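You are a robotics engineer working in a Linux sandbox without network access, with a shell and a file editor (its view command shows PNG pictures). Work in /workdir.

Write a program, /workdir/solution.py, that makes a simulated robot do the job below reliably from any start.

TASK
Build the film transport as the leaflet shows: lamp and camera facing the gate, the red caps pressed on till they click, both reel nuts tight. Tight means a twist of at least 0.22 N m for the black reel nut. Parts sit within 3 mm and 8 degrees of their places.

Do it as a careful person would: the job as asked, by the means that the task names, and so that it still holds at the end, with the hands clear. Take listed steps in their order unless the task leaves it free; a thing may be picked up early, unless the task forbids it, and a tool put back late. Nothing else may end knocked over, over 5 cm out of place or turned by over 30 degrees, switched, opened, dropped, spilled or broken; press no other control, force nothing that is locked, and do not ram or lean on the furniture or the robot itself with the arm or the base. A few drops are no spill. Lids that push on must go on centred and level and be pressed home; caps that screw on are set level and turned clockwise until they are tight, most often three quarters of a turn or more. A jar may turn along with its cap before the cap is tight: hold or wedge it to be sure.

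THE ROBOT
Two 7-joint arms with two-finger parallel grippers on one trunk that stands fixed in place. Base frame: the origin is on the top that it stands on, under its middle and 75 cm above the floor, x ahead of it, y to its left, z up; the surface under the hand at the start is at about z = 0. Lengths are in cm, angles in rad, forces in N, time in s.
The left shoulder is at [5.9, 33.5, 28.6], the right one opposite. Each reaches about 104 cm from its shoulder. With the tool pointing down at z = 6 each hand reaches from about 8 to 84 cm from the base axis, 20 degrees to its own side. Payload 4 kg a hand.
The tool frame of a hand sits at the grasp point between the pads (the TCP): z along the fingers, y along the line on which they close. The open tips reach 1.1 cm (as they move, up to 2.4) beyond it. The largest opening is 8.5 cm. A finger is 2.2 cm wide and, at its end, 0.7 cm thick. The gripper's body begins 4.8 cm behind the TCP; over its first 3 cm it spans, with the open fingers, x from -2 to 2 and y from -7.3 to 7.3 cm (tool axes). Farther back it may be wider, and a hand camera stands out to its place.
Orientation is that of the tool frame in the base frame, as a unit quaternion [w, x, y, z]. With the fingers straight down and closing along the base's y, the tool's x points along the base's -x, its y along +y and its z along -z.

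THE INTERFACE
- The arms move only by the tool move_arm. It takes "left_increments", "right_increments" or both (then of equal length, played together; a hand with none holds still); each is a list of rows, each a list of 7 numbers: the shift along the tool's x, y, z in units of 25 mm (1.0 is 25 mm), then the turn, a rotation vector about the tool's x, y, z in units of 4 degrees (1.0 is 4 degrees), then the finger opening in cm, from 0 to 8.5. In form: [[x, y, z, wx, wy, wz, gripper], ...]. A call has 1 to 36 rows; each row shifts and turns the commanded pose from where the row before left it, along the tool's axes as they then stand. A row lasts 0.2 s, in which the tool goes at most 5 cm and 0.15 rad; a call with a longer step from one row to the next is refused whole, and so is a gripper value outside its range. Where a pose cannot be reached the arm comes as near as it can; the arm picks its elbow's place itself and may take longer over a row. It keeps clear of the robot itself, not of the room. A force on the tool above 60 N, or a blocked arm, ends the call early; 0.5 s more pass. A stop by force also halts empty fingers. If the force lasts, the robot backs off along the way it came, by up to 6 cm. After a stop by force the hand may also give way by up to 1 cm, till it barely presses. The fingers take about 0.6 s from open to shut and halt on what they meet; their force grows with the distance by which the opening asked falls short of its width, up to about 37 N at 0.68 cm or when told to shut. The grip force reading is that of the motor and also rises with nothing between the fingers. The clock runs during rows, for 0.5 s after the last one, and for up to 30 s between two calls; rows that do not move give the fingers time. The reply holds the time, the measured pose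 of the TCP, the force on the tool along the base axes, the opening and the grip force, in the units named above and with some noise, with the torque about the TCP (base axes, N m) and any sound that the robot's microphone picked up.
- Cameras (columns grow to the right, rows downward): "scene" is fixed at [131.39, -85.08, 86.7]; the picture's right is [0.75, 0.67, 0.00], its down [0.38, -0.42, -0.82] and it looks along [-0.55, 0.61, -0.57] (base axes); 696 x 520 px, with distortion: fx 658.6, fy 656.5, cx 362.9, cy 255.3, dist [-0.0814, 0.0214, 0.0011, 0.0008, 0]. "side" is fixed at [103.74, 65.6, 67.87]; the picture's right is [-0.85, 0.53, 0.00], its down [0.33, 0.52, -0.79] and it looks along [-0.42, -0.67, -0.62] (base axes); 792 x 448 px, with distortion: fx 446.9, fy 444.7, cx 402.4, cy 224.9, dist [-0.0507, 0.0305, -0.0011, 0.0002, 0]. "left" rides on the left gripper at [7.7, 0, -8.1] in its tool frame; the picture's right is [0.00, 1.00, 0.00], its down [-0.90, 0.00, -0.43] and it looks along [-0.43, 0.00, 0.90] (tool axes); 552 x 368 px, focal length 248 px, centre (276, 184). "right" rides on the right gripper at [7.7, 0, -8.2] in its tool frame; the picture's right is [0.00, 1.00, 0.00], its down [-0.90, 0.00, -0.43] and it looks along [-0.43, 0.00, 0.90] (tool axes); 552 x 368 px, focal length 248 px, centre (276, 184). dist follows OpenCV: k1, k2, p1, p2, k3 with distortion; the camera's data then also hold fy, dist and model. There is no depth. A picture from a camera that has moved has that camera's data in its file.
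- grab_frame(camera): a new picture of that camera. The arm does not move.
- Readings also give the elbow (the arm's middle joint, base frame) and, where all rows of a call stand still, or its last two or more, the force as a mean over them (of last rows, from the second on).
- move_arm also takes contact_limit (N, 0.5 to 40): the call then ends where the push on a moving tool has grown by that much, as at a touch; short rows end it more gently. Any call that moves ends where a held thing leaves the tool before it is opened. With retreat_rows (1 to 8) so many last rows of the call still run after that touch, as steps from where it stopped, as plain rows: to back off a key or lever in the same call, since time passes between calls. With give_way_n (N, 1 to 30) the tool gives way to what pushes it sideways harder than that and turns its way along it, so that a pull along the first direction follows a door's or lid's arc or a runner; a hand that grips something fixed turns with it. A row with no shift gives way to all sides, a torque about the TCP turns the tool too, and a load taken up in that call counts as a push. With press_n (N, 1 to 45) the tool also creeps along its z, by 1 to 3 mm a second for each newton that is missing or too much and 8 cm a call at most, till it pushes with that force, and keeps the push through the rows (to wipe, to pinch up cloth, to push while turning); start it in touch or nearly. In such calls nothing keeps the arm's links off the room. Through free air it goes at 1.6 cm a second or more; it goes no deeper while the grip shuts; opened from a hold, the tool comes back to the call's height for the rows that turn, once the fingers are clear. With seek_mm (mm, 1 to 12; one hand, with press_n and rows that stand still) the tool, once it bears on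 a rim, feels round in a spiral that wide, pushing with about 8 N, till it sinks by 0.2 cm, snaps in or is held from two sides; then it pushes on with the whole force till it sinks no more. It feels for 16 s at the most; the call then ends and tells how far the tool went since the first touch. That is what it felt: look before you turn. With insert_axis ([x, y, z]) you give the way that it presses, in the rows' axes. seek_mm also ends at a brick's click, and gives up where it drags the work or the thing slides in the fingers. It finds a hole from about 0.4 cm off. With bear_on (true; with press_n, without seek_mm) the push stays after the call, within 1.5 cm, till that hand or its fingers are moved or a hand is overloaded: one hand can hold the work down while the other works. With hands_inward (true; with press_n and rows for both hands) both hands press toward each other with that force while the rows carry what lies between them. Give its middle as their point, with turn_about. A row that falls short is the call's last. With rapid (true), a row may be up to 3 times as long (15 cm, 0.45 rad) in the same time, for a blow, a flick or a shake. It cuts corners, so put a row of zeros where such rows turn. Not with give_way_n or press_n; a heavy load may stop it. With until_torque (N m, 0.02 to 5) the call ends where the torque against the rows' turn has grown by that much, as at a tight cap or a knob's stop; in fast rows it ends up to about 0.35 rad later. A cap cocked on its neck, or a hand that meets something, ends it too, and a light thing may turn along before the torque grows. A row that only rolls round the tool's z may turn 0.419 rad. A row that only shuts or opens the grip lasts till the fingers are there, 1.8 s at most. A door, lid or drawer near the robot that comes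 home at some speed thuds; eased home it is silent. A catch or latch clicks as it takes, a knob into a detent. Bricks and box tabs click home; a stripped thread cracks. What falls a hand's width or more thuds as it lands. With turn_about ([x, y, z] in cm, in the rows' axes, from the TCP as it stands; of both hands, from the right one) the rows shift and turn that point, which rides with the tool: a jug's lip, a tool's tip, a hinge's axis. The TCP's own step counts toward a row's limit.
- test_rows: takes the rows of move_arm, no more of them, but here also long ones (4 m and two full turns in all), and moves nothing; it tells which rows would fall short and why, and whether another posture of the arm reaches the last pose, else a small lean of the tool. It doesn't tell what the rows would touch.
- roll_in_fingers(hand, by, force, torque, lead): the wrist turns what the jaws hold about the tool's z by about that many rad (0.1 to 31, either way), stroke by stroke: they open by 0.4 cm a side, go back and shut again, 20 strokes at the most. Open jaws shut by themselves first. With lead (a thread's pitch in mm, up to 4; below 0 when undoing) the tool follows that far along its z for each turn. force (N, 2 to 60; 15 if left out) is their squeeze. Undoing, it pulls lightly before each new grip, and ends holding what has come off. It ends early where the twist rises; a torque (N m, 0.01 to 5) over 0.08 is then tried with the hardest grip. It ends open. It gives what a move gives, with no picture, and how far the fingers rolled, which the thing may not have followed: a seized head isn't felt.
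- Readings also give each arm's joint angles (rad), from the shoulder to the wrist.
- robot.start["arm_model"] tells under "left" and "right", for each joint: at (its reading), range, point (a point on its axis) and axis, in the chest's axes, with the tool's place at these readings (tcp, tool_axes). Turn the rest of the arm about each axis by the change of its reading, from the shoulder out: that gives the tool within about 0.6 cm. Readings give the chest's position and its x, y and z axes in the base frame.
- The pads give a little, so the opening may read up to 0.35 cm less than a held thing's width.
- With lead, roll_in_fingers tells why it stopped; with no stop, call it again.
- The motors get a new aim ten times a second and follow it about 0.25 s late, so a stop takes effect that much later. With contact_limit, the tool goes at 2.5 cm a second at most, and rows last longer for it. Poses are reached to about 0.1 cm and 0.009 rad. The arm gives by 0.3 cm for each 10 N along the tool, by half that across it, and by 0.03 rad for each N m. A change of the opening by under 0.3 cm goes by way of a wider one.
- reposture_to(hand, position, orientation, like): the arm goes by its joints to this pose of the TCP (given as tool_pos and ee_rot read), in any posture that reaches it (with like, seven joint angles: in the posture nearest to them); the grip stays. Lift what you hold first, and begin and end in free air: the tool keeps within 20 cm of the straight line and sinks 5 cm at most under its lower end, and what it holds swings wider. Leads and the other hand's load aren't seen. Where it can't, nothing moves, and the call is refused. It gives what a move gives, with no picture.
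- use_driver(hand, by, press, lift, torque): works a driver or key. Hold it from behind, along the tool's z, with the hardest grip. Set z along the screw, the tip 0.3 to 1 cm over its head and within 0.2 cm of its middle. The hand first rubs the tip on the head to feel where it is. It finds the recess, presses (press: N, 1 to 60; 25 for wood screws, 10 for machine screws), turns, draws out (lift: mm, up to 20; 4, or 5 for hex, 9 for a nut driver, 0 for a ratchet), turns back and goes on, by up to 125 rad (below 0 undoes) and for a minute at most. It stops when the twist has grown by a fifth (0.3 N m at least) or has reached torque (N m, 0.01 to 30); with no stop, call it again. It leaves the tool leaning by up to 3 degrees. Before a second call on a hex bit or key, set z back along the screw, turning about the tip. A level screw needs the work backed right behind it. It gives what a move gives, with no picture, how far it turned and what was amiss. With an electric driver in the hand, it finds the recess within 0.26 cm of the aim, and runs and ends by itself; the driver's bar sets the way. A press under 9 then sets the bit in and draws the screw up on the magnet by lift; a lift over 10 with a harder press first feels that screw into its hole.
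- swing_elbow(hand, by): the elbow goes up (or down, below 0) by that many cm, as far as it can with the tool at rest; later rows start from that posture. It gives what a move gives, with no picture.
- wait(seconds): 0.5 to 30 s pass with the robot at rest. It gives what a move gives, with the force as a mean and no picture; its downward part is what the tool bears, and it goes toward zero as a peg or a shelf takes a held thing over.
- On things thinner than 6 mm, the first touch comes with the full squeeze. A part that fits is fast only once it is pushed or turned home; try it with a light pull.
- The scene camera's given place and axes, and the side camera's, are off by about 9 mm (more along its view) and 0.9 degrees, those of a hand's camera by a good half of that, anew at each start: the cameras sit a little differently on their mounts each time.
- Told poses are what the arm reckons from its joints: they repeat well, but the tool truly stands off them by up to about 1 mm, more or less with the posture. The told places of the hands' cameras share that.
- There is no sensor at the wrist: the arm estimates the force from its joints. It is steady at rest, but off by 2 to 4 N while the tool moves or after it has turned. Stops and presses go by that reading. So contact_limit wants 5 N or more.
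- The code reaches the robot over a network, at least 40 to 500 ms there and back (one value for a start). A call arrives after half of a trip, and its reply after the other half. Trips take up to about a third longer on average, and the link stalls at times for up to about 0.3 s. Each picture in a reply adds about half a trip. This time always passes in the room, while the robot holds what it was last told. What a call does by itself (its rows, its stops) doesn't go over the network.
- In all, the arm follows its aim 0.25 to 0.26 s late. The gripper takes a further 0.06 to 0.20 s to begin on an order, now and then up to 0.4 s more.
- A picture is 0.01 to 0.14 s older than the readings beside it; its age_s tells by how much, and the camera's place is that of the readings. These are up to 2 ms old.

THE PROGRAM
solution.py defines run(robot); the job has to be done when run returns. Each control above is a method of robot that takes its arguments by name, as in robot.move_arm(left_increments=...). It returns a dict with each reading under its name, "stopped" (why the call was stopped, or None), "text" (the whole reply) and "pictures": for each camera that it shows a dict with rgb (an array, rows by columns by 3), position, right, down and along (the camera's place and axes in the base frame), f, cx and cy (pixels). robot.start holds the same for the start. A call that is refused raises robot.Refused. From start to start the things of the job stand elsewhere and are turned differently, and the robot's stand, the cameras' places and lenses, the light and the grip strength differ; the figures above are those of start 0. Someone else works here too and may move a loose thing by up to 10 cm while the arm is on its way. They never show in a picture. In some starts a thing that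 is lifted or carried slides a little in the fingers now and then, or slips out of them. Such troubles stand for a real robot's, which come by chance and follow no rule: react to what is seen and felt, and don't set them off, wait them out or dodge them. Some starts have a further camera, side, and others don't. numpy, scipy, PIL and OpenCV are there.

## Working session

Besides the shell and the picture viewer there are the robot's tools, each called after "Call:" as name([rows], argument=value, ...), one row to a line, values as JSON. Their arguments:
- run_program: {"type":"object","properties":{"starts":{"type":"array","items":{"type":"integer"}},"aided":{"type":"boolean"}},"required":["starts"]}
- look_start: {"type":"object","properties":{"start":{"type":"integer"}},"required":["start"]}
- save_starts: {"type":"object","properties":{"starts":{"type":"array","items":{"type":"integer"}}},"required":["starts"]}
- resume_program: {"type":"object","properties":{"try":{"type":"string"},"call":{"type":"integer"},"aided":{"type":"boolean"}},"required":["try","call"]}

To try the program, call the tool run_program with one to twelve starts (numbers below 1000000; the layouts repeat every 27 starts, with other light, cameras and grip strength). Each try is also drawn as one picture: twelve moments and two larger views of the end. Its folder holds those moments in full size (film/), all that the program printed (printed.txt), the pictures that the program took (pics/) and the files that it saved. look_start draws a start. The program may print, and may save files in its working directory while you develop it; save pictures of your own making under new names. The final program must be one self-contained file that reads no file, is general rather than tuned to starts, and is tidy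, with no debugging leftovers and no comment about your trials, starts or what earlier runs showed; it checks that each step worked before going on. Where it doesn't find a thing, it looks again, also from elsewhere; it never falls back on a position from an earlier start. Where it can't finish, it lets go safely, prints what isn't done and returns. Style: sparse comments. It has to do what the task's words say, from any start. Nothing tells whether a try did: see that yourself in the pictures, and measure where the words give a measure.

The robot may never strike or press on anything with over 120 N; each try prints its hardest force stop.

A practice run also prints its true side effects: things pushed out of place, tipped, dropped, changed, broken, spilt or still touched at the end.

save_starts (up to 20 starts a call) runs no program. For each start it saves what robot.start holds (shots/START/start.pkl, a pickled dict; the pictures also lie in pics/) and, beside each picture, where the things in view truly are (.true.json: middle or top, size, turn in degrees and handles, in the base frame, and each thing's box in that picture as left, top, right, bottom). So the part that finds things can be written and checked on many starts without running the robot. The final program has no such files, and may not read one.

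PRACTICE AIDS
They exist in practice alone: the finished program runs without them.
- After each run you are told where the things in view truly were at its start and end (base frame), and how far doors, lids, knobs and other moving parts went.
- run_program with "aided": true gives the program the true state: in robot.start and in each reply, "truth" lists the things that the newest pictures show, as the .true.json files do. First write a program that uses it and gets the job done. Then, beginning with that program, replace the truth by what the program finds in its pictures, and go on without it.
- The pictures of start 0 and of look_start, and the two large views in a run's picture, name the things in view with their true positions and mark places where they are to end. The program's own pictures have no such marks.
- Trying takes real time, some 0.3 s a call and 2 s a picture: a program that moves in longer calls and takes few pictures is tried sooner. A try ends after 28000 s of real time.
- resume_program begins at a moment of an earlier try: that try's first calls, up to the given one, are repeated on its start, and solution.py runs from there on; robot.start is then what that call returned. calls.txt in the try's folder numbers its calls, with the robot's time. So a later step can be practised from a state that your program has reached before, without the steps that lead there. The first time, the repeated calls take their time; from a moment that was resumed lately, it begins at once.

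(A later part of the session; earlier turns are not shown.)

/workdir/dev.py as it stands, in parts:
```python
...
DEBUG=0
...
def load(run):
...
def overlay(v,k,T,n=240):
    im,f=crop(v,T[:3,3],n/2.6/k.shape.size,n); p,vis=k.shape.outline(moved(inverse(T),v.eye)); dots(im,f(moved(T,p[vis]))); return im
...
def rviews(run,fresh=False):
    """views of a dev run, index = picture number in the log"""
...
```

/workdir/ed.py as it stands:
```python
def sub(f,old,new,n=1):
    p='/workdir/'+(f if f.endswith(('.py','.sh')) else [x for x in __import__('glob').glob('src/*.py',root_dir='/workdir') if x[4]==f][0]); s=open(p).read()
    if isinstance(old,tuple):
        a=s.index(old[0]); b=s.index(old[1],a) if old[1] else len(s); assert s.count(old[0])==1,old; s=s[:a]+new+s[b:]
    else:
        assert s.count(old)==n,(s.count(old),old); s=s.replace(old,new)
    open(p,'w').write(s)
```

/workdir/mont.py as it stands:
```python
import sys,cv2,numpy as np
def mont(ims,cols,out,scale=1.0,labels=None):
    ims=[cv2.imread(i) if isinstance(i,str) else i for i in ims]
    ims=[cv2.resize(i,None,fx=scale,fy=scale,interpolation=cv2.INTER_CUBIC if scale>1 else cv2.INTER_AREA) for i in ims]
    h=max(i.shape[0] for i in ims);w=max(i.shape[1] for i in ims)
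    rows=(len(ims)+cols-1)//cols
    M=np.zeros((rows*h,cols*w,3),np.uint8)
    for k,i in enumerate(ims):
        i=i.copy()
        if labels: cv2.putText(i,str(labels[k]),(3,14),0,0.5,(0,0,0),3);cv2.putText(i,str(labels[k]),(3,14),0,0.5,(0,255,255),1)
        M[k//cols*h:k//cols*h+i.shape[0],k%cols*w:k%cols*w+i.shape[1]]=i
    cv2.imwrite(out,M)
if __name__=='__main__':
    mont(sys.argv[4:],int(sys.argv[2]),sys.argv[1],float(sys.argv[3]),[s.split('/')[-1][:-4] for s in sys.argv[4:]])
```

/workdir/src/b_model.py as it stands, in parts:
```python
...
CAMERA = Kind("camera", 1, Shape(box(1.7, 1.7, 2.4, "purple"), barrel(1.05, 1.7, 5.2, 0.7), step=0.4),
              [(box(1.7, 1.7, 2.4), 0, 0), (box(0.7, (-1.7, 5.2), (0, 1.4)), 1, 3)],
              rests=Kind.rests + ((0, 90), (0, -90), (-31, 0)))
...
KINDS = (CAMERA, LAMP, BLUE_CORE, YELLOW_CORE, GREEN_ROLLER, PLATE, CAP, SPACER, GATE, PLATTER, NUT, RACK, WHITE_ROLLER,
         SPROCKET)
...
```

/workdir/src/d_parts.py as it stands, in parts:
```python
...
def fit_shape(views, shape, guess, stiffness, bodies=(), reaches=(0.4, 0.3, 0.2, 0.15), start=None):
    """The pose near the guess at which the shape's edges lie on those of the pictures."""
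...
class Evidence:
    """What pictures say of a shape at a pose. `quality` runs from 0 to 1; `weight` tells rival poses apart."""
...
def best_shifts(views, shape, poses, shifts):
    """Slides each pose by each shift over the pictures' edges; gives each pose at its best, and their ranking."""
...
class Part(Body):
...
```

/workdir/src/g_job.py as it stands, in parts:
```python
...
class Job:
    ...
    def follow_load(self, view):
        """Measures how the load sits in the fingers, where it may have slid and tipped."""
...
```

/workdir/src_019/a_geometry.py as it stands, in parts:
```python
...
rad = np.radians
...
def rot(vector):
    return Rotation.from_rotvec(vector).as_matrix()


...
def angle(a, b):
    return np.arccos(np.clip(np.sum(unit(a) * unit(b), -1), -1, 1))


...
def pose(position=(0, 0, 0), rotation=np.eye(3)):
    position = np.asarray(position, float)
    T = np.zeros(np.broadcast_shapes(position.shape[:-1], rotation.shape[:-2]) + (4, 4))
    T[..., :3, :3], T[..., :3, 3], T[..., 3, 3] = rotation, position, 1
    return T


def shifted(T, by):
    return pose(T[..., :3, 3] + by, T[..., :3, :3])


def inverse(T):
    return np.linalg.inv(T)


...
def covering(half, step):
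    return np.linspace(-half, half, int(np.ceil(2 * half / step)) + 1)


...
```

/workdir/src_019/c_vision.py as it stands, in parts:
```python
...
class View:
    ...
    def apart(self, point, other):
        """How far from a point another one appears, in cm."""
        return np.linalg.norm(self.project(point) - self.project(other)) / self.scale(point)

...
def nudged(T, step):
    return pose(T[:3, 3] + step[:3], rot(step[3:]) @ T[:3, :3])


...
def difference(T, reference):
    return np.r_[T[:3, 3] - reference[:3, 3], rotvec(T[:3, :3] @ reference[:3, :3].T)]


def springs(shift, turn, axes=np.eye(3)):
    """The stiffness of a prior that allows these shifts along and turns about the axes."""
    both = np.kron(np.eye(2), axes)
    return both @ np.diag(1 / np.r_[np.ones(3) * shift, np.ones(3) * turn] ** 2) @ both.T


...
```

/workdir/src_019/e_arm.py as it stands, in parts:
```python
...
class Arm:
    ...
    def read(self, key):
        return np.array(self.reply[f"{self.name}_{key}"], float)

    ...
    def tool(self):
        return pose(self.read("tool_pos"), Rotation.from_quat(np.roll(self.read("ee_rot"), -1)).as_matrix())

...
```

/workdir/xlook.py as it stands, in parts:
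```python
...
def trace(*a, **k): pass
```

View /workdir/v/a.png

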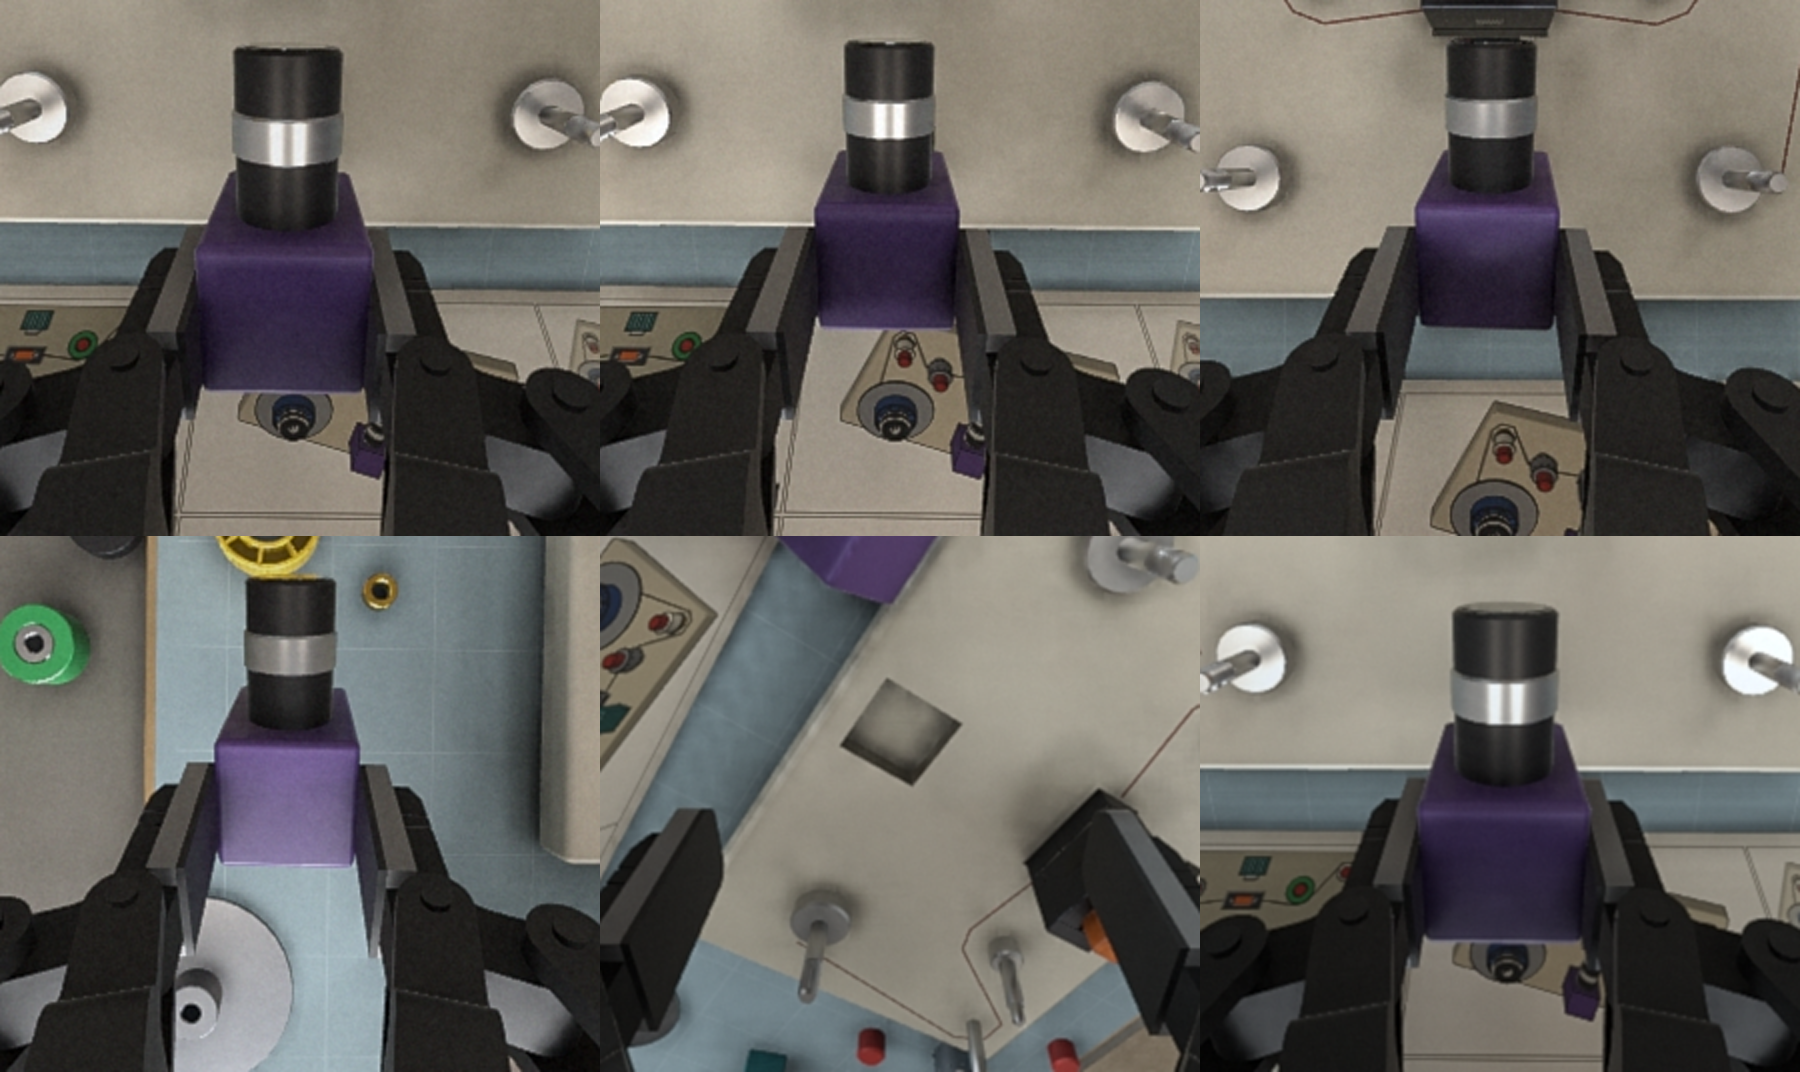

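```bash
cd /workdir && cat t20.py; cat dev.py; ls t*.py; cat src/c_vision.py | sed -n '1,200p'
```

```text
from sim import *
V,cams,decks=rviews('019_start345'); v=V[39]; _,_,P,guess=pickle.load(open('runs/019_start345/dbg/039_in.pkl','rb'))
b,p,_=loadb('runs/019_start345/dbg/bench037.pkl'); b.parts.remove(p); ims=[]
for f in('seated','lifted'):
    pic,w=pickle.load(open(f'runs/020_start345/{f}.pkl','rb')); u=View(pic,cams['right'],w)
    j=Job.__new__(Job); j.bench=b; j.load=p; j.held=inverse(v.tool)@P; h0=j.held.copy()
    Job.follow_load.__globals__['trace']=lambda l,*a,**k: print(*a) if a[0]=='in hand' else 0
    try: j.follow_load(u)
    except Setback as s: print(s)
    im,g=crop(u,moved(u.tool,2*Z),30,300); ims.append(im.copy()); T=u.tool@j.held
    pp,vis=p.shape.outline(moved(inverse(T),u.eye)); dots(im,g(moved(T,pp[vis]))); ims.append(im)
cv2.imwrite('v/a.png',np.hstack(ims))
import glob,pickle,time,sys,os
for f in sorted(glob.glob('/workdir/src/*.py')): exec(compile(open(f).read(),f,'exec'))
from mont import mont
DEBUG=0
def trace(level,*a,part=None,evidence=None,**k):
    if part: part.evidence=evidence
    if level<=DEBUG: print(*a)
np.set_printoptions(precision=3,suppress=True,linewidth=200)
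def toolpose(r,h):
    q=r[h+'_ee_rot']; return pose(r[h+'_tool_pos'],Rotation.from_quat([*q[1:],q[0]]).as_matrix())
def load(run):
    D=pickle.load(open(f'/workdir/runs/{run}/data.pkl','rb')); out={}
    for h in('right','left'):
        cam=Camera(inverse(toolpose(D['start'],h))@told_pose(D['start']['pictures'][h]))
        V=[]
        for hh,t,p,r in D['pics']:
            if hh==h: v=View(p,cam,r[h+'_grip_width']); v.tag=t; v.truth=r.get('truth'); V.append(v)
        deck=cam.calibrate([v for v in V if v.tag=='cal'])
        for v in V: v.place()
        out[h]=(cam,deck,V)
    return D,out
def dots(im,uv,c=(255,0,255),r=14):
    for q in uv:
        if np.abs(q).max()<1e4: cv2.circle(im,(int(q[0]*16),int(q[1]*16)),r,c,-1,cv2.LINE_AA,4)
KN={'film gate':GATE,'pressure plate':PLATE,'scanner camera':CAMERA,'lamp house':LAMP,'brass spacer':SPACER,'white guide roller':WHITE_ROLLER,'green cleaning roller':GREEN_ROLLER,'film sprocket':SPROCKET,'reel platter':PLATTER,'blue film core':BLUE_CORE,'yellow film core':YELLOW_CORE,'black reel nut':NUT}
OFF={CAMERA:1.75,LAMP:.3}
def tpose(t):
    k=KN[t['name']]; R=rot(Z*rad(t['yaw']+180*(k is CAMERA))); return pose(np.array(t['centre'])-R@Y*OFF.get(k,0),R)
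RUNS=['006_start%d'%s for s in(0,1,7,15,25,26)]
def crop(v,c,px=40,n=240):
    uv=v.project(c); s=px/v.scale(c); M=np.array([[s,0,n/2-s*uv[0]],[0,s,n/2-s*uv[1]]])
    return cv2.warpAffine(v.rgb[...,::-1],M,(n,n),flags=cv2.INTER_CUBIC),lambda p:v.project(p)*s+M[:,2]
def overlay(v,k,T,n=240):
    im,f=crop(v,T[:3,3],n/2.6/k.shape.size,n); p,vis=k.shape.outline(moved(inverse(T),v.eye)); dots(im,f(moved(T,p[vis]))); return im
def compare(parts,truth,verbose=True):
    out=[]
    for t in truth:
        k=KN[t['name']]; c=np.array(t['centre'])
        cand=[(np.linalg.norm(moved(p.pose,Y*OFF.get(k,0))-c),i,p) for i,p in enumerate(parts) if p.kind is k]
        if not cand: out.append(f"MISSING {k.name} {c}"); continue
        d,_,p=min(cand); tilt=np.degrees(angle(p.pose[:3,2],Z))
        if k.round and k.half_turn is not None: tilt=min(tilt,180-tilt)
        dy=0
        if not k.round and t['tilt']<3: dy=np.degrees(min(np.linalg.norm(difference(p.pose@S,tpose(t))[3:]) for S in k.likenesses))
        q=p.evidence.quality if hasattr(p,'evidence') else 1
        if d>.25 or abs(tilt-t['tilt'])>4 or dy>3 or q<.48 or verbose: out.append(f"{k.name} {c} d={d:.2f} tilt {tilt:.0f}/{t['tilt']} dyaw {dy:.0f} q={q:.2f} rest={p.resting} nv={len(p.views)}")
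    return out
def pviews(run,pat='.'):
    import re; V=[]
    for p in pickle.load(open(f'/workdir/runs/{run}/pics.pkl','rb')):
        if not re.search(pat,p['tag']): continue
        cam=Camera(p['mount']); cam.correction=p['corr']; cam.gains=p['gains']; T=p['told']
        v=View(dict(rgb=p['rgb'],f=p['focal'],cx=p['middle'][0]+.5,cy=p['middle'][1]+.5,right=T[:3,0],down=T[:3,1],along=T[:3,2],position=T[:3,3]),cam,p['opening']); v.tag=p['tag']; v.deck=p['deck']; v.held=p.get('held'); V.append(v)
    return V
import json
def rpic(f):
    p=json.load(open(f[:-4]+'.json')); p['rgb']=cv2.imread(f)[...,::-1].copy(); return p
def rviews(run,fresh=False):
    """views of a dev run, index = picture number in the log"""
    d=glob.glob(f'/workdir/runs/{run}')[0]; W=pickle.load(open(d+'/widths.pkl','rb')); F=[f for f in sorted(glob.glob(d+'/pics/*.png'),key=lambda f:int(os.path.basename(f).split('_')[0])) if not os.path.basename(f).startswith('000')]
    cams={};decks={}
    for h in('left','right'):
        m,c,g,decks[h]=pickle.load(open(d+f'/cam_{h}.pkl','rb')); cams[h]=Camera(m)
        if not fresh: cams[h].correction,cams[h].gains=c,g
    class L:
        n=len(W)
        def __getitem__(s,i):
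            p=rpic(F[i-1])
            if len(W[i-1])>2: p.update(W[i-1][2])
            v=View(p,cams[W[i-1][0]],W[i-1][1]); v.hand=W[i-1][0]; v.extra=W[i-1][3:] ; return v
    return L(),cams,decks
t1.py
t10.py
t11.py
t12.py
t13.py
t14.py
t15.py
t16.py
t17.py
t18.py
t2.py
t20.py
t21.py
t3.py
t4.py
t5.py
t6.py
t7.py
t8.py
t9.py
truth.py
# ---------------------------------------------------------------- pictures

def sample(image, uv):
    uv = np.asarray(uv, np.float32)
    flat = np.full((-(-uv[..., 0].size // 512) * 512 + 512, 2), -9, np.float32)
    flat[:uv[..., 0].size] = uv.reshape(-1, 2)
    values = cv2.remap(image, flat.reshape(-1, 512, 2), None, cv2.INTER_LINEAR)
    return values.reshape((-1,) + image.shape[2:])[:uv[..., 0].size].reshape(uv.shape[:-1] + image.shape[2:])


def blur(image, sigma):
    return cv2.GaussianBlur(np.asarray(image, np.float32), (0, 0), sigma)


def ramp(value, low, high):
    return np.clip((value - low) / (high - low), 0, 1)


class View:
    """A picture from a hand camera, with what its own fingers cover."""

    def __init__(self, picture, camera, opening):
        self.rgb, self.camera, self.opening = np.asarray(picture["rgb"], np.uint8), camera, opening
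        self.focal, self.middle = picture["f"], np.array([picture["cx"], picture["cy"]]) - 0.5
        self.told = told_pose(picture)
        self.tool = self.told @ inverse(camera.mount)
        self.place()

    def place(self):
        self.pose = self.told @ self.camera.correction
        self.free = np.zeros(self.rgb.shape[:2], np.uint8)
        self.free[3:-3, 3:-3] = 255
        for solid in finger_solids(self.opening):
            hull = cv2.convexHull(self.project(moved(self.tool, solid.skin(99))).astype(np.int32))
            cv2.fillConvexPoly(self.free, hull, 0)
            cv2.polylines(self.free, [hull], True, 0, 5)
        self.brightness = np.median(self.rgb.max(-1)[self.free > 0])

    @property
    def eye(self):
        return self.pose[:3, 3]

    def local(self, points):
        return (points - self.eye) @ self.pose[:3, :3]

    def project(self, points):
        q = self.local(points)
        return q[..., :2] / np.maximum(q[..., 2:], 0.1) * self.focal + self.middle

    def scale(self, point):
        """Pixels per cm at a point."""
        return self.focal / max(self.local(point)[2], 1)

    def apart(self, point, other):
        """How far from a point another one appears, in cm."""
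        return np.linalg.norm(self.project(point) - self.project(other)) / self.scale(point)

    def shows(self, points, blockers=()):
        shown = sample(self.free, self.project(points)) == 255
        for body in blockers:
            shown &= ~body.hides(points, self.eye)
        return shown

    def across(self, points, tangents):
        """Where edge points appear, and the edge's normal there."""
        uv = self.project(points)
        t = unit(self.project(points + 0.01 * tangents) - uv)
        return uv, np.stack([t[..., 1], -t[..., 0]], -1)

    def pull(self, points, normals):
        """How a point's shift along a normal in the picture depends on its shift in the room."""
        q = self.local(points)
        g = np.c_[normals, -np.sum(normals * q[:, :2], 1) / q[:, 2]] * self.focal / q[:, 2:]
        return g @ self.pose[:3, :3].T

    def edge_strength(self, uv, normals):
        gx, gy, level = (sample(image, uv) for image in slopes(self))
        nx, ny = normals[..., :1], normals[..., 1:]
        return (np.linalg.norm(gx * nx + gy * ny, axis=-1) - np.linalg.norm(gx * ny - gy * nx, axis=-1)) / (5 + level)

    def colours(self, points=None):
        """Hue, saturation, and brightness against the rest of the picture, at some points or in every pixel."""
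        rgb = self.rgb if points is None else sample(self.rgb, self.project(points))
        rgb = np.float32(rgb * self.camera.gains / self.brightness)
        return cv2.cvtColor(rgb.reshape(1, -1, 3), cv2.COLOR_RGB2HSV).reshape(rgb.shape) if rgb.size else rgb

    def line_strength(self, uv, _normals):
        return sample(red_lines(self), uv)


def told_pose(picture):
    u, _, vt = np.linalg.svd(np.c_[picture["right"], picture["down"], picture["along"]])
    return pose(picture["position"], u @ vt)


@lru_cache(8)
def slopes(view):
    image = blur(view.rgb, 0.6)
    level = 0.07 * blur(image.max(-1), 2)
    return cv2.Sobel(image, -1, 1, 0, scale=1 / 8), cv2.Sobel(image, -1, 0, 1, scale=1 / 8), level


@lru_cache(8)
def edge_field(view):
    """Per pixel, an edge's direction as the cosine and sine of twice its angle, and its clearness."""
    gx, gy, level = slopes(view)
    xx, yy, xy = (np.einsum("ijk,ijk->ij", a, b) for a, b in ((gx, gx), (gy, gy), (gx, gy)))
    clearness = ramp(np.sqrt(xx + yy) / (5 + level), 0.25, 1) * (view.free > 0)
    return np.dstack([xx - yy, 2 * xy, xx + yy]) * (clearness / (xx + yy + 1e-6))[..., None]


@lru_cache(8)
def red_lines(view):
    red, green = view.rgb[..., 0] + 5.0, view.rgb[..., 1] + 5.0
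    redness = np.log(red / green)
    return blur((blur(green, 1.9) - blur(green, 0.8)) / 5 * ramp(blur(redness, 1) - blur(redness, 4), 0.01, 0.03), 0.5)


def nearest_peaks(strength, uv, normals, reach):
    """Looks along each normal for the feature: its offset in pixels and how clear it is, from 0 to 1."""
    offsets = np.arange(-np.ceil(2 * reach) - 1, np.ceil(2 * reach) + 2) / 2
    r = strength(uv[:, None] + offsets[:, None] * normals[:, None], normals[:, None])
    before, here, after = r[:, :-2], r[:, 1:-1], r[:, 2:]
    peak = np.where((here >= before) & (here > after), np.maximum(here, 0), 0)
    pick = np.arange(len(uv)), np.argmax(np.sqrt(peak) * np.exp(-(offsets[1:-1] / reach) ** 2), 1)
    bend = np.minimum(before[pick] - 2 * here[pick] + after[pick], -1e-6)
    fine = np.clip(0.25 * (before[pick] - after[pick]) / bend, -0.25, 0.25)
    return offsets[1:-1][pick[1]] + fine, ramp(peak[pick], 0.2, 1)


def robust_step(jacobian, offsets, weights, width, stiffness, strain):
    """The step that best closes the offsets, against a prior with this stiffness and present strain."""
    step = np.zeros(jacobian.shape[1])
    for scale in (2 * width, width, width):
        w = weights / (1 + ((offsets - jacobian @ step) / scale) ** 2)
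        step = np.linalg.solve(jacobian.T @ (jacobian * w[:, None]) + stiffness,
                               jacobian.T @ (w * offsets) - stiffness @ strain)
    return step


def nudged(T, step):
    return pose(T[:3, 3] + step[:3], rot(step[3:]) @ T[:3, :3])


def aligned(T, points, pulls, offsets, weights, width, stiffness, guess):
    """The pose that brings a body's points nearer to where pictures show them, held back towards a guess."""
    jacobian = np.c_[pulls, np.cross(points - T[:3, 3], pulls)]
    return nudged(T, robust_step(jacobian, offsets, weights, width, stiffness, difference(T, guess)))


def difference(T, reference):
    return np.r_[T[:3, 3] - reference[:3, 3], rotvec(T[:3, :3] @ reference[:3, :3].T)]


def springs(shift, turn, axes=np.eye(3)):
    """The stiffness of a prior that allows these shifts along and turns about the axes."""
    both = np.kron(np.eye(2), axes)
    return both @ np.diag(1 / np.r_[np.ones(3) * shift, np.ones(3) * turn] ** 2) @ both.T


# ---------------------------------------------------------------- the deck, and the cameras' true places

def film_path_marks():
    points, tangents = [], []
    for side in (-1, 1):
        corners = np.c_[FILM_PATH * (1, side), np.full(len(FILM_PATH), DECK_TOP)]
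        for a, b in zip(corners, corners[1:]):
            for t in spaced(np.linalg.norm(b - a) / 2 - 0.1, 0.35):
                points.append((a + b) / 2 + t * unit(b - a))
                tangents.append(unit(b - a))
    return np.array(points), np.array(tangents)


PATH_MARKS = film_path_marks()
RIM_MARKS = tuple(np.concatenate(a) for a in zip(*[rim.edges(0.4) for rim in POCKET_RIMS]))


def spot_deck(view):
    """Roughly where the deck is: a warm rectangle on the cold mat."""
    xs, ys = np.arange(30, 85, 0.25), np.arange(-38, 38, 0.25)
    grid = np.stack(np.meshgrid(xs, ys, [DECK_TOP], indexing="ij"), -1)[:, :, 0]
    shown = view.shows(grid)
    warmth = sample(blur(np.log((view.rgb[..., 0] + 5.0) / (view.rgb[..., 2] + 5.0)), 1), view.project(grid))
    cold, warm = np.percentile(warmth[shown], [15, 85])
    warmth = np.float32(shown * np.clip((2 * warmth - cold - warm) / (warm - cold + 1e-6) * 2, -1, 1))
    window = np.stack(np.meshgrid(*[np.arange(-88, 89) / 4] * 2, [0], indexing="ij"), -1)[:, :, 0]
    found = []
    for yaw in rad(np.arange(-24, 25, 2)):
        beyond = (np.abs(window @ rot(Z * yaw)) - DECK.half)[..., :2].max(-1)
        template = np.select([beyond < -3, beyond < 0, beyond < 2.5], [0.2, 1, -1])
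        match = cv2.filter2D(warmth, -1, template, borderType=cv2.BORDER_CONSTANT)
        i, j = np.unravel_index(match.argmax(), match.shape)
        found.append((match[i, j], xs[i], ys[j], yaw))
    _, x, y, yaw = max(found)
    return pose((x, y, 0), rot(Z * yaw))


def deck_matches(view, deck, reach, blockers=()):
    """The deck's marks that a view shows: points in the deck's frame, where they appear, normals and weights."""
    found = []
```

```bash
cd /workdir && sed -n '1,150p' src/d_parts.py; cat sim.py | head -20
```

```text
# ---------------------------------------------------------------- finding the parts

HUES = {"red": (1, 12, 0.42), "orange": (22, 9, 0.5), "yellow": (48, 13, 0.45), "green": (126, 34, 0.27),
        "teal": (180, 15, 0.27), "blue": (220, 15, 0.28), "purple": (272, 25, 0.2)}
GREYS = {"black": (0.68, 0.48), "pale": (0.85, 1.2), "dull": (1.2, 0.85), "metal": (0.35, 0.55)}
STRIKING = (*HUES, "black")
TWINS = {WHITE_ROLLER: SPROCKET, SPROCKET: WHITE_ROLLER}
RESTING = springs((0.5, 0.5, 0.005), (0.001, 0.001, 0.3))
LOOSE = springs(0.5, 0.3)
IN_POCKET = springs((0.03, 0.06, 1e-4), (1e-5, 1e-5, 0.01))
SLIDING = springs((0.5, 0.5, 1e-4), (1e-5, 1e-5, 0.02))


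def tint(colours, name):
    hue, saturation, value = np.moveaxis(colours, -1, 0)
    if name in GREYS:
        return ramp(saturation, 0.35, 0.25) * ramp(value, *GREYS[name])
    middle, width, least = HUES[name]
    return ramp(abs((hue - middle + 180) % 360 - 180), width + 3, width - 3) * ramp(saturation - least, -0.06, 0.06)


def edge_matches(view, shape, T, reach, blockers):
    """The shape's edge points that a view shows, how their shift tells in it, their offsets and weights."""
    points, shown = shape.outline(moved(inverse(T), view.eye))
    points = moved(T, points)
    shown[shown] = view.shows(points[shown], blockers)
    uv, normals = view.across(points[shown], turned(T, shape.tangents[shown]))
    return (points[shown], view.pull(points[shown], normals), *nearest_peaks(view.edge_strength, uv, normals, reach))


def in_the_way(bodies, view, shape, T):
    return [body for body in bodies if body.between(view.eye, T[:3, 3], shape.size)]


def fit_shape(views, shape, guess, stiffness, bodies=(), reaches=(0.4, 0.3, 0.2, 0.15), start=None):
    """The pose near the guess at which the shape's edges lie on those of the pictures."""
    T = guess if start is None else start
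    blockers = [in_the_way(bodies, view, shape, guess) for view in views]
    for reach in reaches:
        found = [edge_matches(view, shape, T, max(2, reach * view.scale(T[:3, 3])), hiding)
                 for view, hiding in zip(views, blockers)]
        points, pulls, offsets, weights = (np.concatenate(a) for a in zip(*found))
        T = aligned(T, points, pulls, offsets, 0.15 * weights, 0.3 + 3 * reach, stiffness, guess)
    return T


class Evidence:
    """What pictures say of a shape at a pose. `quality` runs from 0 to 1; `weight` tells rival poses apart."""

    def __init__(self, views, shape, T, bodies=()):
        shown, borne, tints = np.zeros(6), np.zeros(6), [[0]]
        for view in views:
            blockers, scale = in_the_way(bodies, view, shape, T), view.scale(T[:3, 3])
            points, g, offsets, weights = edge_matches(view, shape, T, max(2.5, 0.2 * scale), blockers)
            offsets = offsets - g @ robust_step(g, offsets, weights, 1, np.eye(3) / 0.05 ** 2, np.zeros(3))
            outward = g * np.sign(np.sum(g * (points - T[:3, 3]), 1))[:, None] @ views[0].pose[:3, :3]
            sector = np.round(np.arctan2(outward[:, 1], outward[:, 0]) / rad(60)).astype(int) % 6
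            shown += np.bincount(sector, None, 6)
            borne += np.bincount(sector, np.sqrt(weights) * np.exp(-(offsets / (0.6 + 0.05 * scale)) ** 2), 6)
            for colour, spots in shape.patches:
                spots = moved(T, spots[~shape.hides(spots, moved(inverse(T), view.eye))])
                tints.append(tint(view.colours(spots[view.shows(spots, blockers)]), colour))
        self.colour = np.concatenate(tints).mean()
        self.quality = np.exp(np.log((borne + 0.1) / (shown + 1)).mean()) * min(1, 0.2 + 2 * self.colour)
        if shape.patches[0][0] in HUES:
            self.quality += 0.2 * self.colour
        self.present = self.quality > 0.28 or (self.colour > 0.6 and shape.patches[0][0] in STRIKING)
        self.weight = borne.sum() - shown.sum() * (0.65 - 0.45 * self.colour)


def best_shifts(views, shape, poses, shifts):
    """Slides each pose by each shift over the pictures' edges; gives each pose at its best, and their ranking."""
    scores = np.zeros((len(poses), len(shifts)))
    centre = poses[:, :3, 3].mean(0)
    for view in views:
        field = blur(edge_field(view)[..., :2], 0.14 * view.scale(centre))
        slides = np.float32(view.project(centre + shifts) - view.project(centre))[:, None]
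        points, shown = shape.outline((inverse(poses) @ np.r_[view.eye, 1])[:, :3])
        uv, normals = view.across(moved(poses, points), turned(poses, shape.tangents))
        colour, spots = shape.patches[0]
        tinted, spots = tint(view.colours(), colour), view.project(moved(poses, spots[::len(spots) // 40 + 1]))
        for i, keep in enumerate(shown):
            scores[i] += 3 * sample(tinted, np.float32(spots[i]) + slides).mean(1)
            nx, ny = normals[i, keep].T
            found = sample(field, np.float32(uv[i, keep]) + slides).reshape(len(shifts), -1)
            scores[i] += found @ np.c_[nx * nx - ny * ny, 2 * nx * ny].ravel() / np.sqrt(keep.sum())
    return shifted(poses, shifts[scores.argmax(1)]), np.argsort(-scores.max(1))


def share_shown(view, kind, point, blockers):
    return view.shows(point + np.array([X, Y, -X, -Y, Z / 2, 0 * Z]) * kind.shape.size * 0.8, blockers).mean()


def rest_turns(kind):
    return [rot(rad(np.r_[rest, 0.0])) for rest in kind.rests]


def standing(kind, xy, rotation, level):
    return pose((*xy, level - (kind.shape.skin @ rotation[2]).min()), rotation)


@dataclass(eq=False)
class Part(Body):
    kind: Kind
    views: list
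    resting: bool
    place: Place = None
    studied: bool = False
    confirmed: bool = False

    @property
    def tilt(self):
        return min(angle((self.pose @ likeness)[:3, 2], Z) for likeness in self.kind.likenesses)


def tell_ends(cap, views):
    """Turns a cap's pose over if need be; the end with the hole is dark in the middle."""
    facing = [unit(view.eye - cap.position) @ cap.pose[:3, 2] * share_shown(view, CAP, cap.position, ())
              for view in views]
    best, ring = np.argmax(np.abs(facing)), CAP.shape.solids[0].ring(0.4)
    middle, rim = (views[best].colours(moved(cap.pose, radius * ring + np.sign(facing[best]) * 0.7 * Z))[:, 2]
                   for radius in (0.17, 0.6))
    shade = np.sort(middle)[:len(middle) // 2].mean() / np.median(rim)
    trace(1, "ends", round(facing[best], 2), round(shade, 2), view=views[best], shape=CAP.shape, T=cap.pose)
    if (shade < 0.82) == (facing[best] > 0):
        cap.pose = cap.pose @ pose(rotation=rot(np.pi * X))


class Bench:
    """What is known of the deck and of the parts around and on it.

    `gone` are parts whose last pose is in doubt. `suspects` are things that nearly passed for a part.
    """

    def __init__(self, deck):
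        self.origin = self.deck = deck
        self.parts, self.gone, self.suspects = [], [], {}
        self.least_quality = dict.fromkeys(KINDS, 0.4)

    def ground(self, margin=0.0):
        return Body(Shape(TABLE, Solid(MAT.centre, MAT.half + margin * (X + Y)), step=50), self.origin)

    def fixtures(self):
        return [Body(shape, self.deck @ T) for shape, T in FIXTURES]

    def bodies(self, *but):
        return self.fixtures() + [part for part in self.parts if part not in but]

    def loose(self, *kinds):
        return [part for part in self.parts if not part.place and part.kind in (kinds or KINDS)]
from t8 import *
for a in arms: a.failures=[]
K={k.name:k for k in KINDS}
def loadb(f):
    deck,P,i,j=pickle.load(open(f,'rb')); b=Bench(deck); b.parts=[Part(K[n].shape,T,K[n],[],True,None if p is None else PLACES[p]) for n,T,p in P]; return b,b.parts[i],PLACES[j]
def d(tr): return f"{tr.arm.name[0]} cost {tr.cost:.1f} {desc(tr.arm,tr.part.pose@tr.likeness@tr.grasp)} | {desc(tr.arm,tr.goal@tr.grasp)} w {tr.width}"
def solve(b,p,pl,show=6.5):
    lim=dict(reaches=lambda a,T:True); out=[]; t=time.time(); head=f'{pl.name} {p.position.round(1)} tilt {np.degrees(p.tilt):.0f}'
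    for n in range(6):
        tr,fits=plan_step(arms,b,p,pl,17+3*n,**lim)
        if fits:
            if tr.cost>show or out: out.append('fit '+d(tr))
            break
        if not tr:
            nd=plan_nudge(arms,b,p,0)
            if nd: out.append(f'nudge {nd[0].name} {nd[1][:3,3]} {nd[2]}'); p.pose=shifted(p.pose,nd[2]-.25*unit(nd[2])); continue
            out.append('STUCK'); break
        out.append(f'{tr.part.kind.name}->{tr.goal[:3,3].round(1)} z{tr.goal[:3,2].round(1)} '+d(tr)); tr.part.pose=standing(tr.part.kind,tr.goal[:2,3],tr.goal[:3,:3],MAT_TOP)
    else: out.append('LOOP')
    return f'  {head} {time.time()-t:.0f}s',out
```

```bash
cd /workdir && cp -r src src_022 && python3 - <<'P'
from ed import sub
sub('g','for z in np.arange(0, 1.3, 0.2)])','for z in np.arange(0, 2.7, 0.2)])')
sub('g','T = fit_shape([view], shape, guess, slack, (), (0.2, 0.15, 0.1), start)','T = fit_shape([view], shape, guess, slack, (), (0.2, 0.15, 0.1), start)')
sub('g','slack = springs((0.5, 0.06, 0.4),','slack = springs((0.5, 0.06, 0.8),')
P
cat > t22.py <<'P'
from dev import *
import types
old={}
for f in sorted(glob.glob('/workdir/src_022/*.py')): exec(compile(open(f).read(),f,'exec'),old)
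K={k.name:k for k in KINDS}; R={}
def tr(l,*a,**k):
    if a[0]=='in hand': R['q']=a[1]; R['T']=k['T']
fo=types.FunctionType(old['Job'].follow_load.__code__,globals()); trace=tr
ims=[];n=0
for run in sorted(glob.glob('runs/'+sys.argv[1])):
    V,cams,decks=rviews(os.path.basename(run))
    for f in sorted(glob.glob(run+'/dbg/*_in.pkl')):
        i,k,T,guess=pickle.load(open(f,'rb')); v=V[i]; out=[]; n+=1
        for fn in(fo,Job.follow_load):
            j=Job.__new__(Job); j.load=Part(K[k].shape,guess,K[k],[],True); j.held=inverse(v.tool)@guess; fn(j,v)
            out.append((R['q'],R['T']))
        d=[difference(inverse(v.tool)@T,inverse(v.tool)@guess)*(1,1,1,57,57,57) for q,T in out]
        if np.abs((d[0]-d[1])/(1,1,2,40,40,40)).max()>.06:
            print(run[-3:],i,k,out[0][0],d[0][[0,2,4]].round(2),'->',out[1][0],d[1][[0,2,4]].round(2),flush=True)
            ims.append(np.vstack([overlay(v,K[k],T,200) for q,T in out]))
print(n)
if ims: cv2.imwrite(sys.argv[2],np.hstack(ims[:9]))
P
(time python3 t22.py '022_*' v/a.png) 2>&1 & (python3 t22.py '019_*' v/b.png > /tmp/b.txt 2>&1); wait; cat /tmp/b.txt
```

```text
263

real	0m19.654s
user	0m17.952s
sys	0m0.292s
243
```

```bash
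cd /workdir && cat > t23.py <<'P'
from dev import *
V,cams,decks=rviews('022_start355'); K={k.name:k for k in KINDS}
_,_,T0,g0=pickle.load(open('runs/022_start355/dbg/032_in.pkl','rb')); held=inverse(V[32].tool)@T0
ims=[]
for i in(33,34,35):
    v=V[i]; guess=v.tool@held; axes=v.tool[:3,:3]; shape=CAMERA.shape
    pivot = v.tool @ pose(1.6 * Z)
    tipped = pivot @ pose(rotation=rot(np.outer(rad(np.arange(-30, 31, 6)), Y))) @ inverse(pivot) @ guess
    slides = np.array([axes[:, 0] * x - Z * z for x in covering(0.9, 0.15) for z in np.arange(0, 2.7, 0.2)])
    starts, ranking = best_shifts([v], shape, tipped, slides); row=[]
    for s in starts[ranking[:3]]:
        for anchor in(guess,s):
            T=fit_shape([v],shape,anchor,springs((0.5, 0.06, 0.8), (0.004, 0.15, 0.02), axes),(),(.2,.15,.1),s)
            print(i,difference(inverse(v.tool)@s,held)*(1,1,1,57,57,57),difference(inverse(v.tool)@T,held)*(1,1,1,57,57,57),Evidence([v],shape,T).quality)
            row.append(overlay(v,CAMERA,T,260))
    ims.append(np.hstack(row))
cv2.imwrite('v/a.png',np.vstack(ims))
P
python3 t23.py
```

```text
33 [ -0.236   0.      0.186  -0.    -11.938  -0.   ] [-0.16  -0.012  0.283  0.    -8.935  0.05 ] 0.3899747921469071
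33 [ -0.236   0.      0.186  -0.    -11.938  -0.   ] [ -0.177  -0.007   0.173   0.003 -10.722   0.017] 0.4068679002204795
33 [-0.229  0.001  0.393  0.    -5.969 -0.   ] [-0.217 -0.024  0.35  -0.001 -5.283 -0.18 ] 0.34307270013837665
33 [-0.229  0.001  0.393  0.    -5.969 -0.   ] [-0.183 -0.013  0.357  0.005 -8.639  0.014] 0.3765327896198175
33 [ -0.242   0.     -0.023  -0.    -17.907  -0.   ] [ -0.207  -0.004  -0.003   0.006 -19.424  -0.155] 0.4652764389655653
33 [ -0.242   0.     -0.023  -0.    -17.907  -0.   ] [ -0.174  -0.004  -0.209  -0.024 -21.737  -0.173] 0.5182049496460598
34 [ -0.712   0.002   1.078  -0.    -11.938   0.   ] [-0.181  0.004  0.546 -0.001 -7.483  0.116] 0.4845623267947873
34 [ -0.712   0.002   1.078  -0.    -11.938   0.   ] [-0.343 -0.002  0.682  0.016 -9.04   0.147] 0.45885598497096447
34 [ -0.326   0.      0.158  -0.    -17.907   0.   ] [ -0.222   0.008   0.084  -0.004 -17.829   0.152] 0.5125958858001192
34 [ -0.326   0.      0.158  -0.    -17.907   0.   ] [ -0.301   0.002  -0.014   0.03  -21.907   0.209] 0.5491421366764753
34 [-1.015  0.003  1.814 -0.    -5.969  0.   ] [-0.232  0.002  0.652 -0.004 -4.315 -0.119] 0.4450029981257686
34 [-1.015  0.003  1.814 -0.    -5.969  0.   ] [-0.536  0.001  1.779 -0.005 -1.281  0.12 ] 0.35210966677175476
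35 [ -1.351  -0.034   1.434   0.    -17.907   0.   ] [ -0.347  -0.005  -0.194  -0.011 -22.214   0.293] 0.41331261225978494
35 [ -1.351  -0.034   1.434   0.    -17.907   0.   ] [ -1.148  -0.036   1.172   0.071 -22.384   0.493] 0.4694724287785576
35 [ -1.733  -0.055   2.356   0.    -11.938   0.   ] [-0.156  0.001  0.588  0.005 -5.948  0.12 ] 0.37350177483940084
35 [ -1.733  -0.055   2.356   0.    -11.938   0.   ] [ -1.435  -0.059   2.199  -0.007 -12.862  -0.091] 0.27220420014260344
35 [ -1.627  -0.046   1.967   0.    -23.876   0.   ] [-0.229  0.002  0.823  0.    -8.221  0.129] 0.4547312216398257
35 [ -1.627  -0.046   1.967   0.    -23.876   0.   ] [ -1.544  -0.048   1.857   0.105 -22.533   0.569] 0.30158108179057247
```

View /workdir/v/a.png

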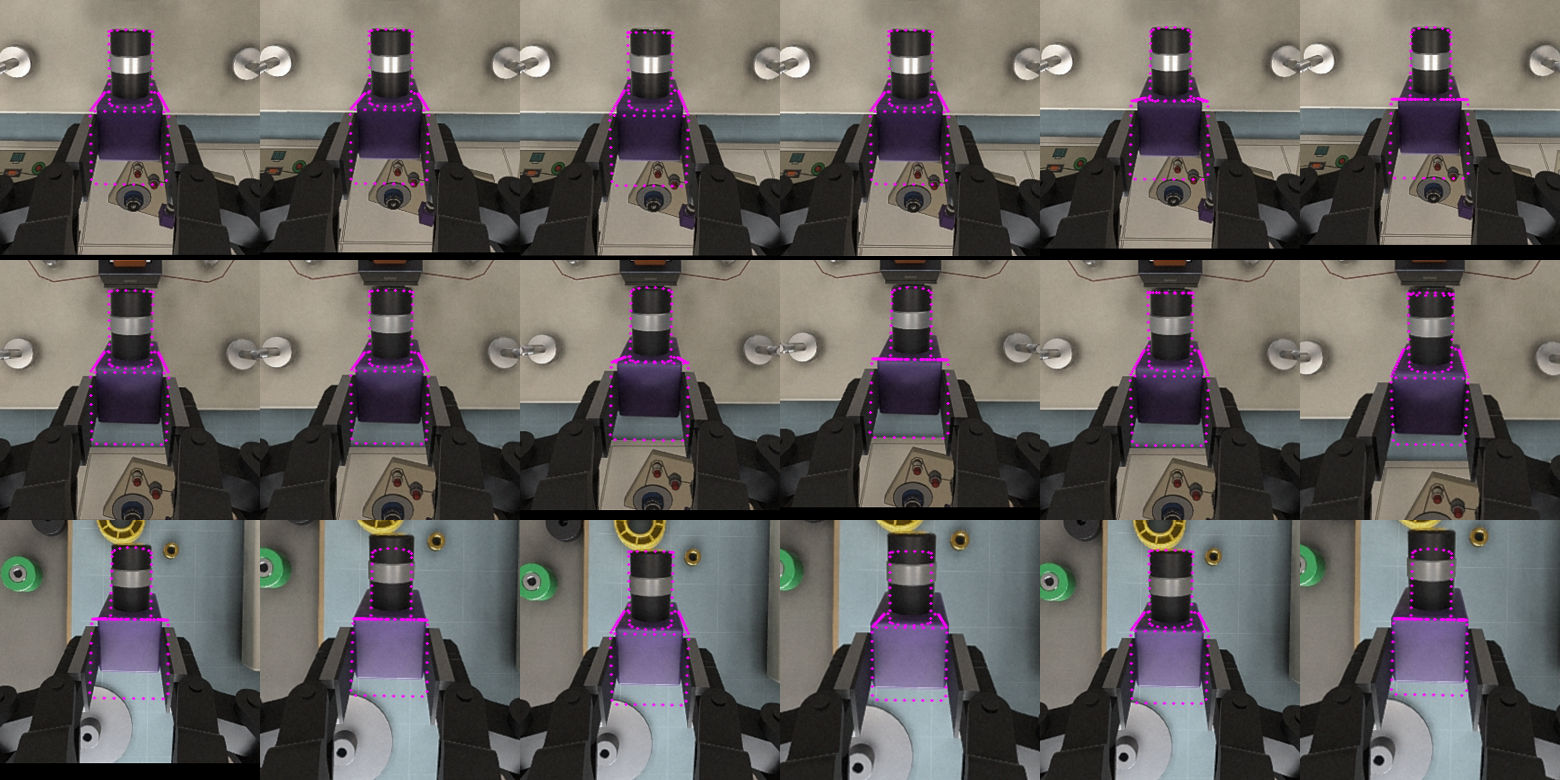

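```bash
cd /workdir && cp src_022/g_job.py src/g_job.py && python3 - <<'P'
from ed import sub
sub('g',('        pivot = view.tool @ pose(1.6 * Z)','        trace(1, "in hand"'),'''        pivot = view.tool @ pose(1.6 * Z)
        tips = pivot @ pose(rotation=rot(np.outer(rad(np.arange(-30, 31, 6)), Y))) @ inverse(pivot)
        slides = np.array([axes[:, 0] * x - Z * z for x in covering(0.9, 0.15) for z in np.arange(0, 1.3, 0.2)])
        for drop, doubt in ((0, 0.1), (1.2, 0.17), (2.2, 0.17)):
            sunk = shifted(guess, -drop * Z)
            starts, ranking = best_shifts([view], shape, tips @ sunk, slides)
            for start in starts[ranking[:3]]:
                T = fit_shape([view], shape, sunk, slack, (), (0.2, 0.15, 0.1), start)
                slid = view.apart(T[:3, 3], fits[0][:3, 3]) > 0.15 or angle(T[:3, 2], fits[0][:3, 2]) > rad(7)
                fits.append(T)
                qualities.append(Evidence([view], shape, T).quality - (doubt if slid else 1))
''')
P
sed -n '/def follow_load/,/---- handling/p' src/g_job.py | cut -c1-150; cat ed.py
(time python3 t22.py '022_*' v/a.png) 2>&1 & (python3 t22.py '01[789]_*' v/b.png > /tmp/b.txt 2>&1); wait; cat /tmp/b.txt
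```

```text
    def follow_load(self, view):
        """Measures how the load sits in the fingers, where it may have slid and tipped."""
        shape, guess, axes = self.load.shape, view.tool @ self.held, view.tool[:3, :3]
        firm = springs((0.15, 0.06, 0.04), (0.004, 0.01, 0.02), axes)
        slack = springs((0.5, 0.06, 0.4), (0.004, 0.15, 0.02), axes)
        fits = [fit_shape([view], shape, guess, firm, (), (0.25, 0.15, 0.1))]
        qualities = [Evidence([view], shape, fits[0]).quality]
        pivot = view.tool @ pose(1.6 * Z)
        tips = pivot @ pose(rotation=rot(np.outer(rad(np.arange(-30, 31, 6)), Y))) @ inverse(pivot)
        slides = np.array([axes[:, 0] * x - Z * z for x in covering(0.9, 0.15) for z in np.arange(0, 1.3, 0.2)])
        for drop, doubt in ((0, 0.1), (1.2, 0.17), (2.2, 0.17)):
            sunk = shifted(guess, -drop * Z)
            starts, ranking = best_shifts([view], shape, tips @ sunk, slides)
            for start in starts[ranking[:3]]:
                T = fit_shape([view], shape, sunk, slack, (), (0.2, 0.15, 0.1), start)
                slid = view.apart(T[:3, 3], fits[0][:3, 3]) > 0.15 or angle(T[:3, 2], fits[0][:3, 2]) > rad(7)
                fits.append(T)
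                qualities.append(Evidence([view], shape, T).quality - (doubt if slid else 1))
        trace(1, "in hand", np.round(qualities, 2), [difference(inverse(view.tool) @ T, self.held) * (1, 1, 1, 57, 57, 57) for T in (fits[0], fits[1 +
        if max(qualities) > 0.2:
            seen, errors = inverse(view.tool) @ fits[np.argmax(qualities)], view.camera.close_errors
            if np.argmax(qualities) == 0:
                errors.append((seen - self.held)[:3, 3])
            self.held = shifted(seen, -np.median(errors or [0], 0))
        trace(1, "held", held=(self.load, view.tool @ self.held, view.tool))

    # ---- handling
def sub(f,old,new,n=1):
    p='/workdir/'+(f if f.endswith(('.py','.sh')) else [x for x in __import__('glob').glob('src/*.py',root_dir='/workdir') if x[4]==f][0]); s=open(p).read()
    if isinstance(old,tuple):
        a=s.index(old[0]); b=s.index(old[1],a) if old[1] else len(s); assert s.count(old[0])==1,old; s=s[:a]+new+s[b:]
    else:
        assert s.count(old)==n,(s.count(old),old); s=s.replace(old,new)
    open(p,'w').write(s)
263

real	0m25.200s
user	0m24.777s
sys	0m0.153s
781
```

```bash
cd /workdir && cat > t23.py <<'P'
from dev import *
V,cams,decks=rviews('022_start355'); K={k.name:k for k in KINDS}
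_,_,T0,g0=pickle.load(open('runs/022_start355/dbg/032_in.pkl','rb')); held=inverse(V[32].tool)@T0
ims=[]
for i in(33,35):
    v=V[i]; guess=v.tool@held; axes=v.tool[:3,:3]; shape=CAMERA.shape; R=[]
    for z in np.arange(0,4.1,.4):
      for x in np.arange(-1.5,1.6,.3):
        for a in range(-24,25,8):
            s=shifted(guess,-z*Z+x*axes[:,0]); s=nudged(s,np.r_[0,0,0,axes[:,1]*rad(a)])
            T=fit_shape([v],shape,s,springs((0.5, 0.06, 0.8), (0.004, 0.15, 0.02), axes),(),(.2,.15,.1)); e=Evidence([v],shape,T)
            R.append((e.quality,e.colour,e.weight,z,x,a,T))
    R.sort(key=lambda r:-r[2])
    for r in R[:5]: print(i,np.round(r[:6],2),difference(r[6],guess)*(1,1,1,57,57,57))
    ims.append(np.hstack([overlay(v,CAMERA,r[6],260) for r in R[:5]]))
    j=Job.__new__(Job); j.load=Part(shape,guess,CAMERA,[],True); j.held=held; DEBUG=1; j.follow_load(v)
cv2.imwrite('v/a.png',np.vstack(ims))
P
sed -i 's/DEBUG=1; j.follow/Job.follow_load.__globals__["DEBUG"]=1; j.follow/' t23.py; python3 t23.py
```

```text
33 [ 0.62  0.79 32.97  3.2  -0.6   0.  ] [-0.323  0.044 -2.675 -0.035  0.788  0.338]
33 [ 0.62  0.79 32.62  2.4  -0.6  -8.  ] [-0.319  0.044 -2.639 -0.043  1.261  0.322]
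33 [ 0.62  0.78 32.47  2.8  -0.6  -8.  ] [-0.319  0.044 -2.642 -0.045  1.265  0.341]
33 [ 0.62  0.79 30.54  2.4  -0.3   0.  ] [-0.204  0.029 -2.516 -0.047 -0.018  0.39 ]
33 [ 0.62  0.78 30.08  2.8  -0.3   0.  ] [-0.174  0.023 -2.489 -0.051 -0.449  0.389]
in hand [0.29 0.3  0.3  0.34 0.23 0.28 0.25 0.45 0.39 0.42] [array([ 0.024,  0.003,  0.001, -0.002, -0.052, -0.143]), array([-0.447, -0.014,  2.415, -0.003,  0.518, -0.329])]
held
35 [  0.44   0.97  42.32   4.    -0.9  -24.  ] [-0.895 -0.02  -4.844  0.305 22.727 -0.942]
35 [  0.43   0.96  40.63   4.    -0.9  -16.  ] [-0.873 -0.    -4.533  0.232 22.418 -0.862]
35 [  0.41   0.96  40.2    4.    -1.2  -24.  ] [-0.884 -0.017 -4.646  0.289 22.592 -0.919]
35 [  0.26   0.88  33.1    2.8   -0.9  -24.  ] [-0.736 -0.012 -3.219  0.375 22.59  -1.043]
35 [  0.3    0.87  31.17   2.4   -0.6  -24.  ] [-0.654  0.001 -2.434  0.308 22.544 -0.943]
in hand [0.24 0.31 0.23 0.34 0.28 0.27 0.27 0.11 0.28 0.39] [array([ 0.021, -0.031,  0.001,  0.001, -0.052, -0.694]), array([-0.454, -0.039,  2.374, -0.001,  0.239,  0.087])]
held
```

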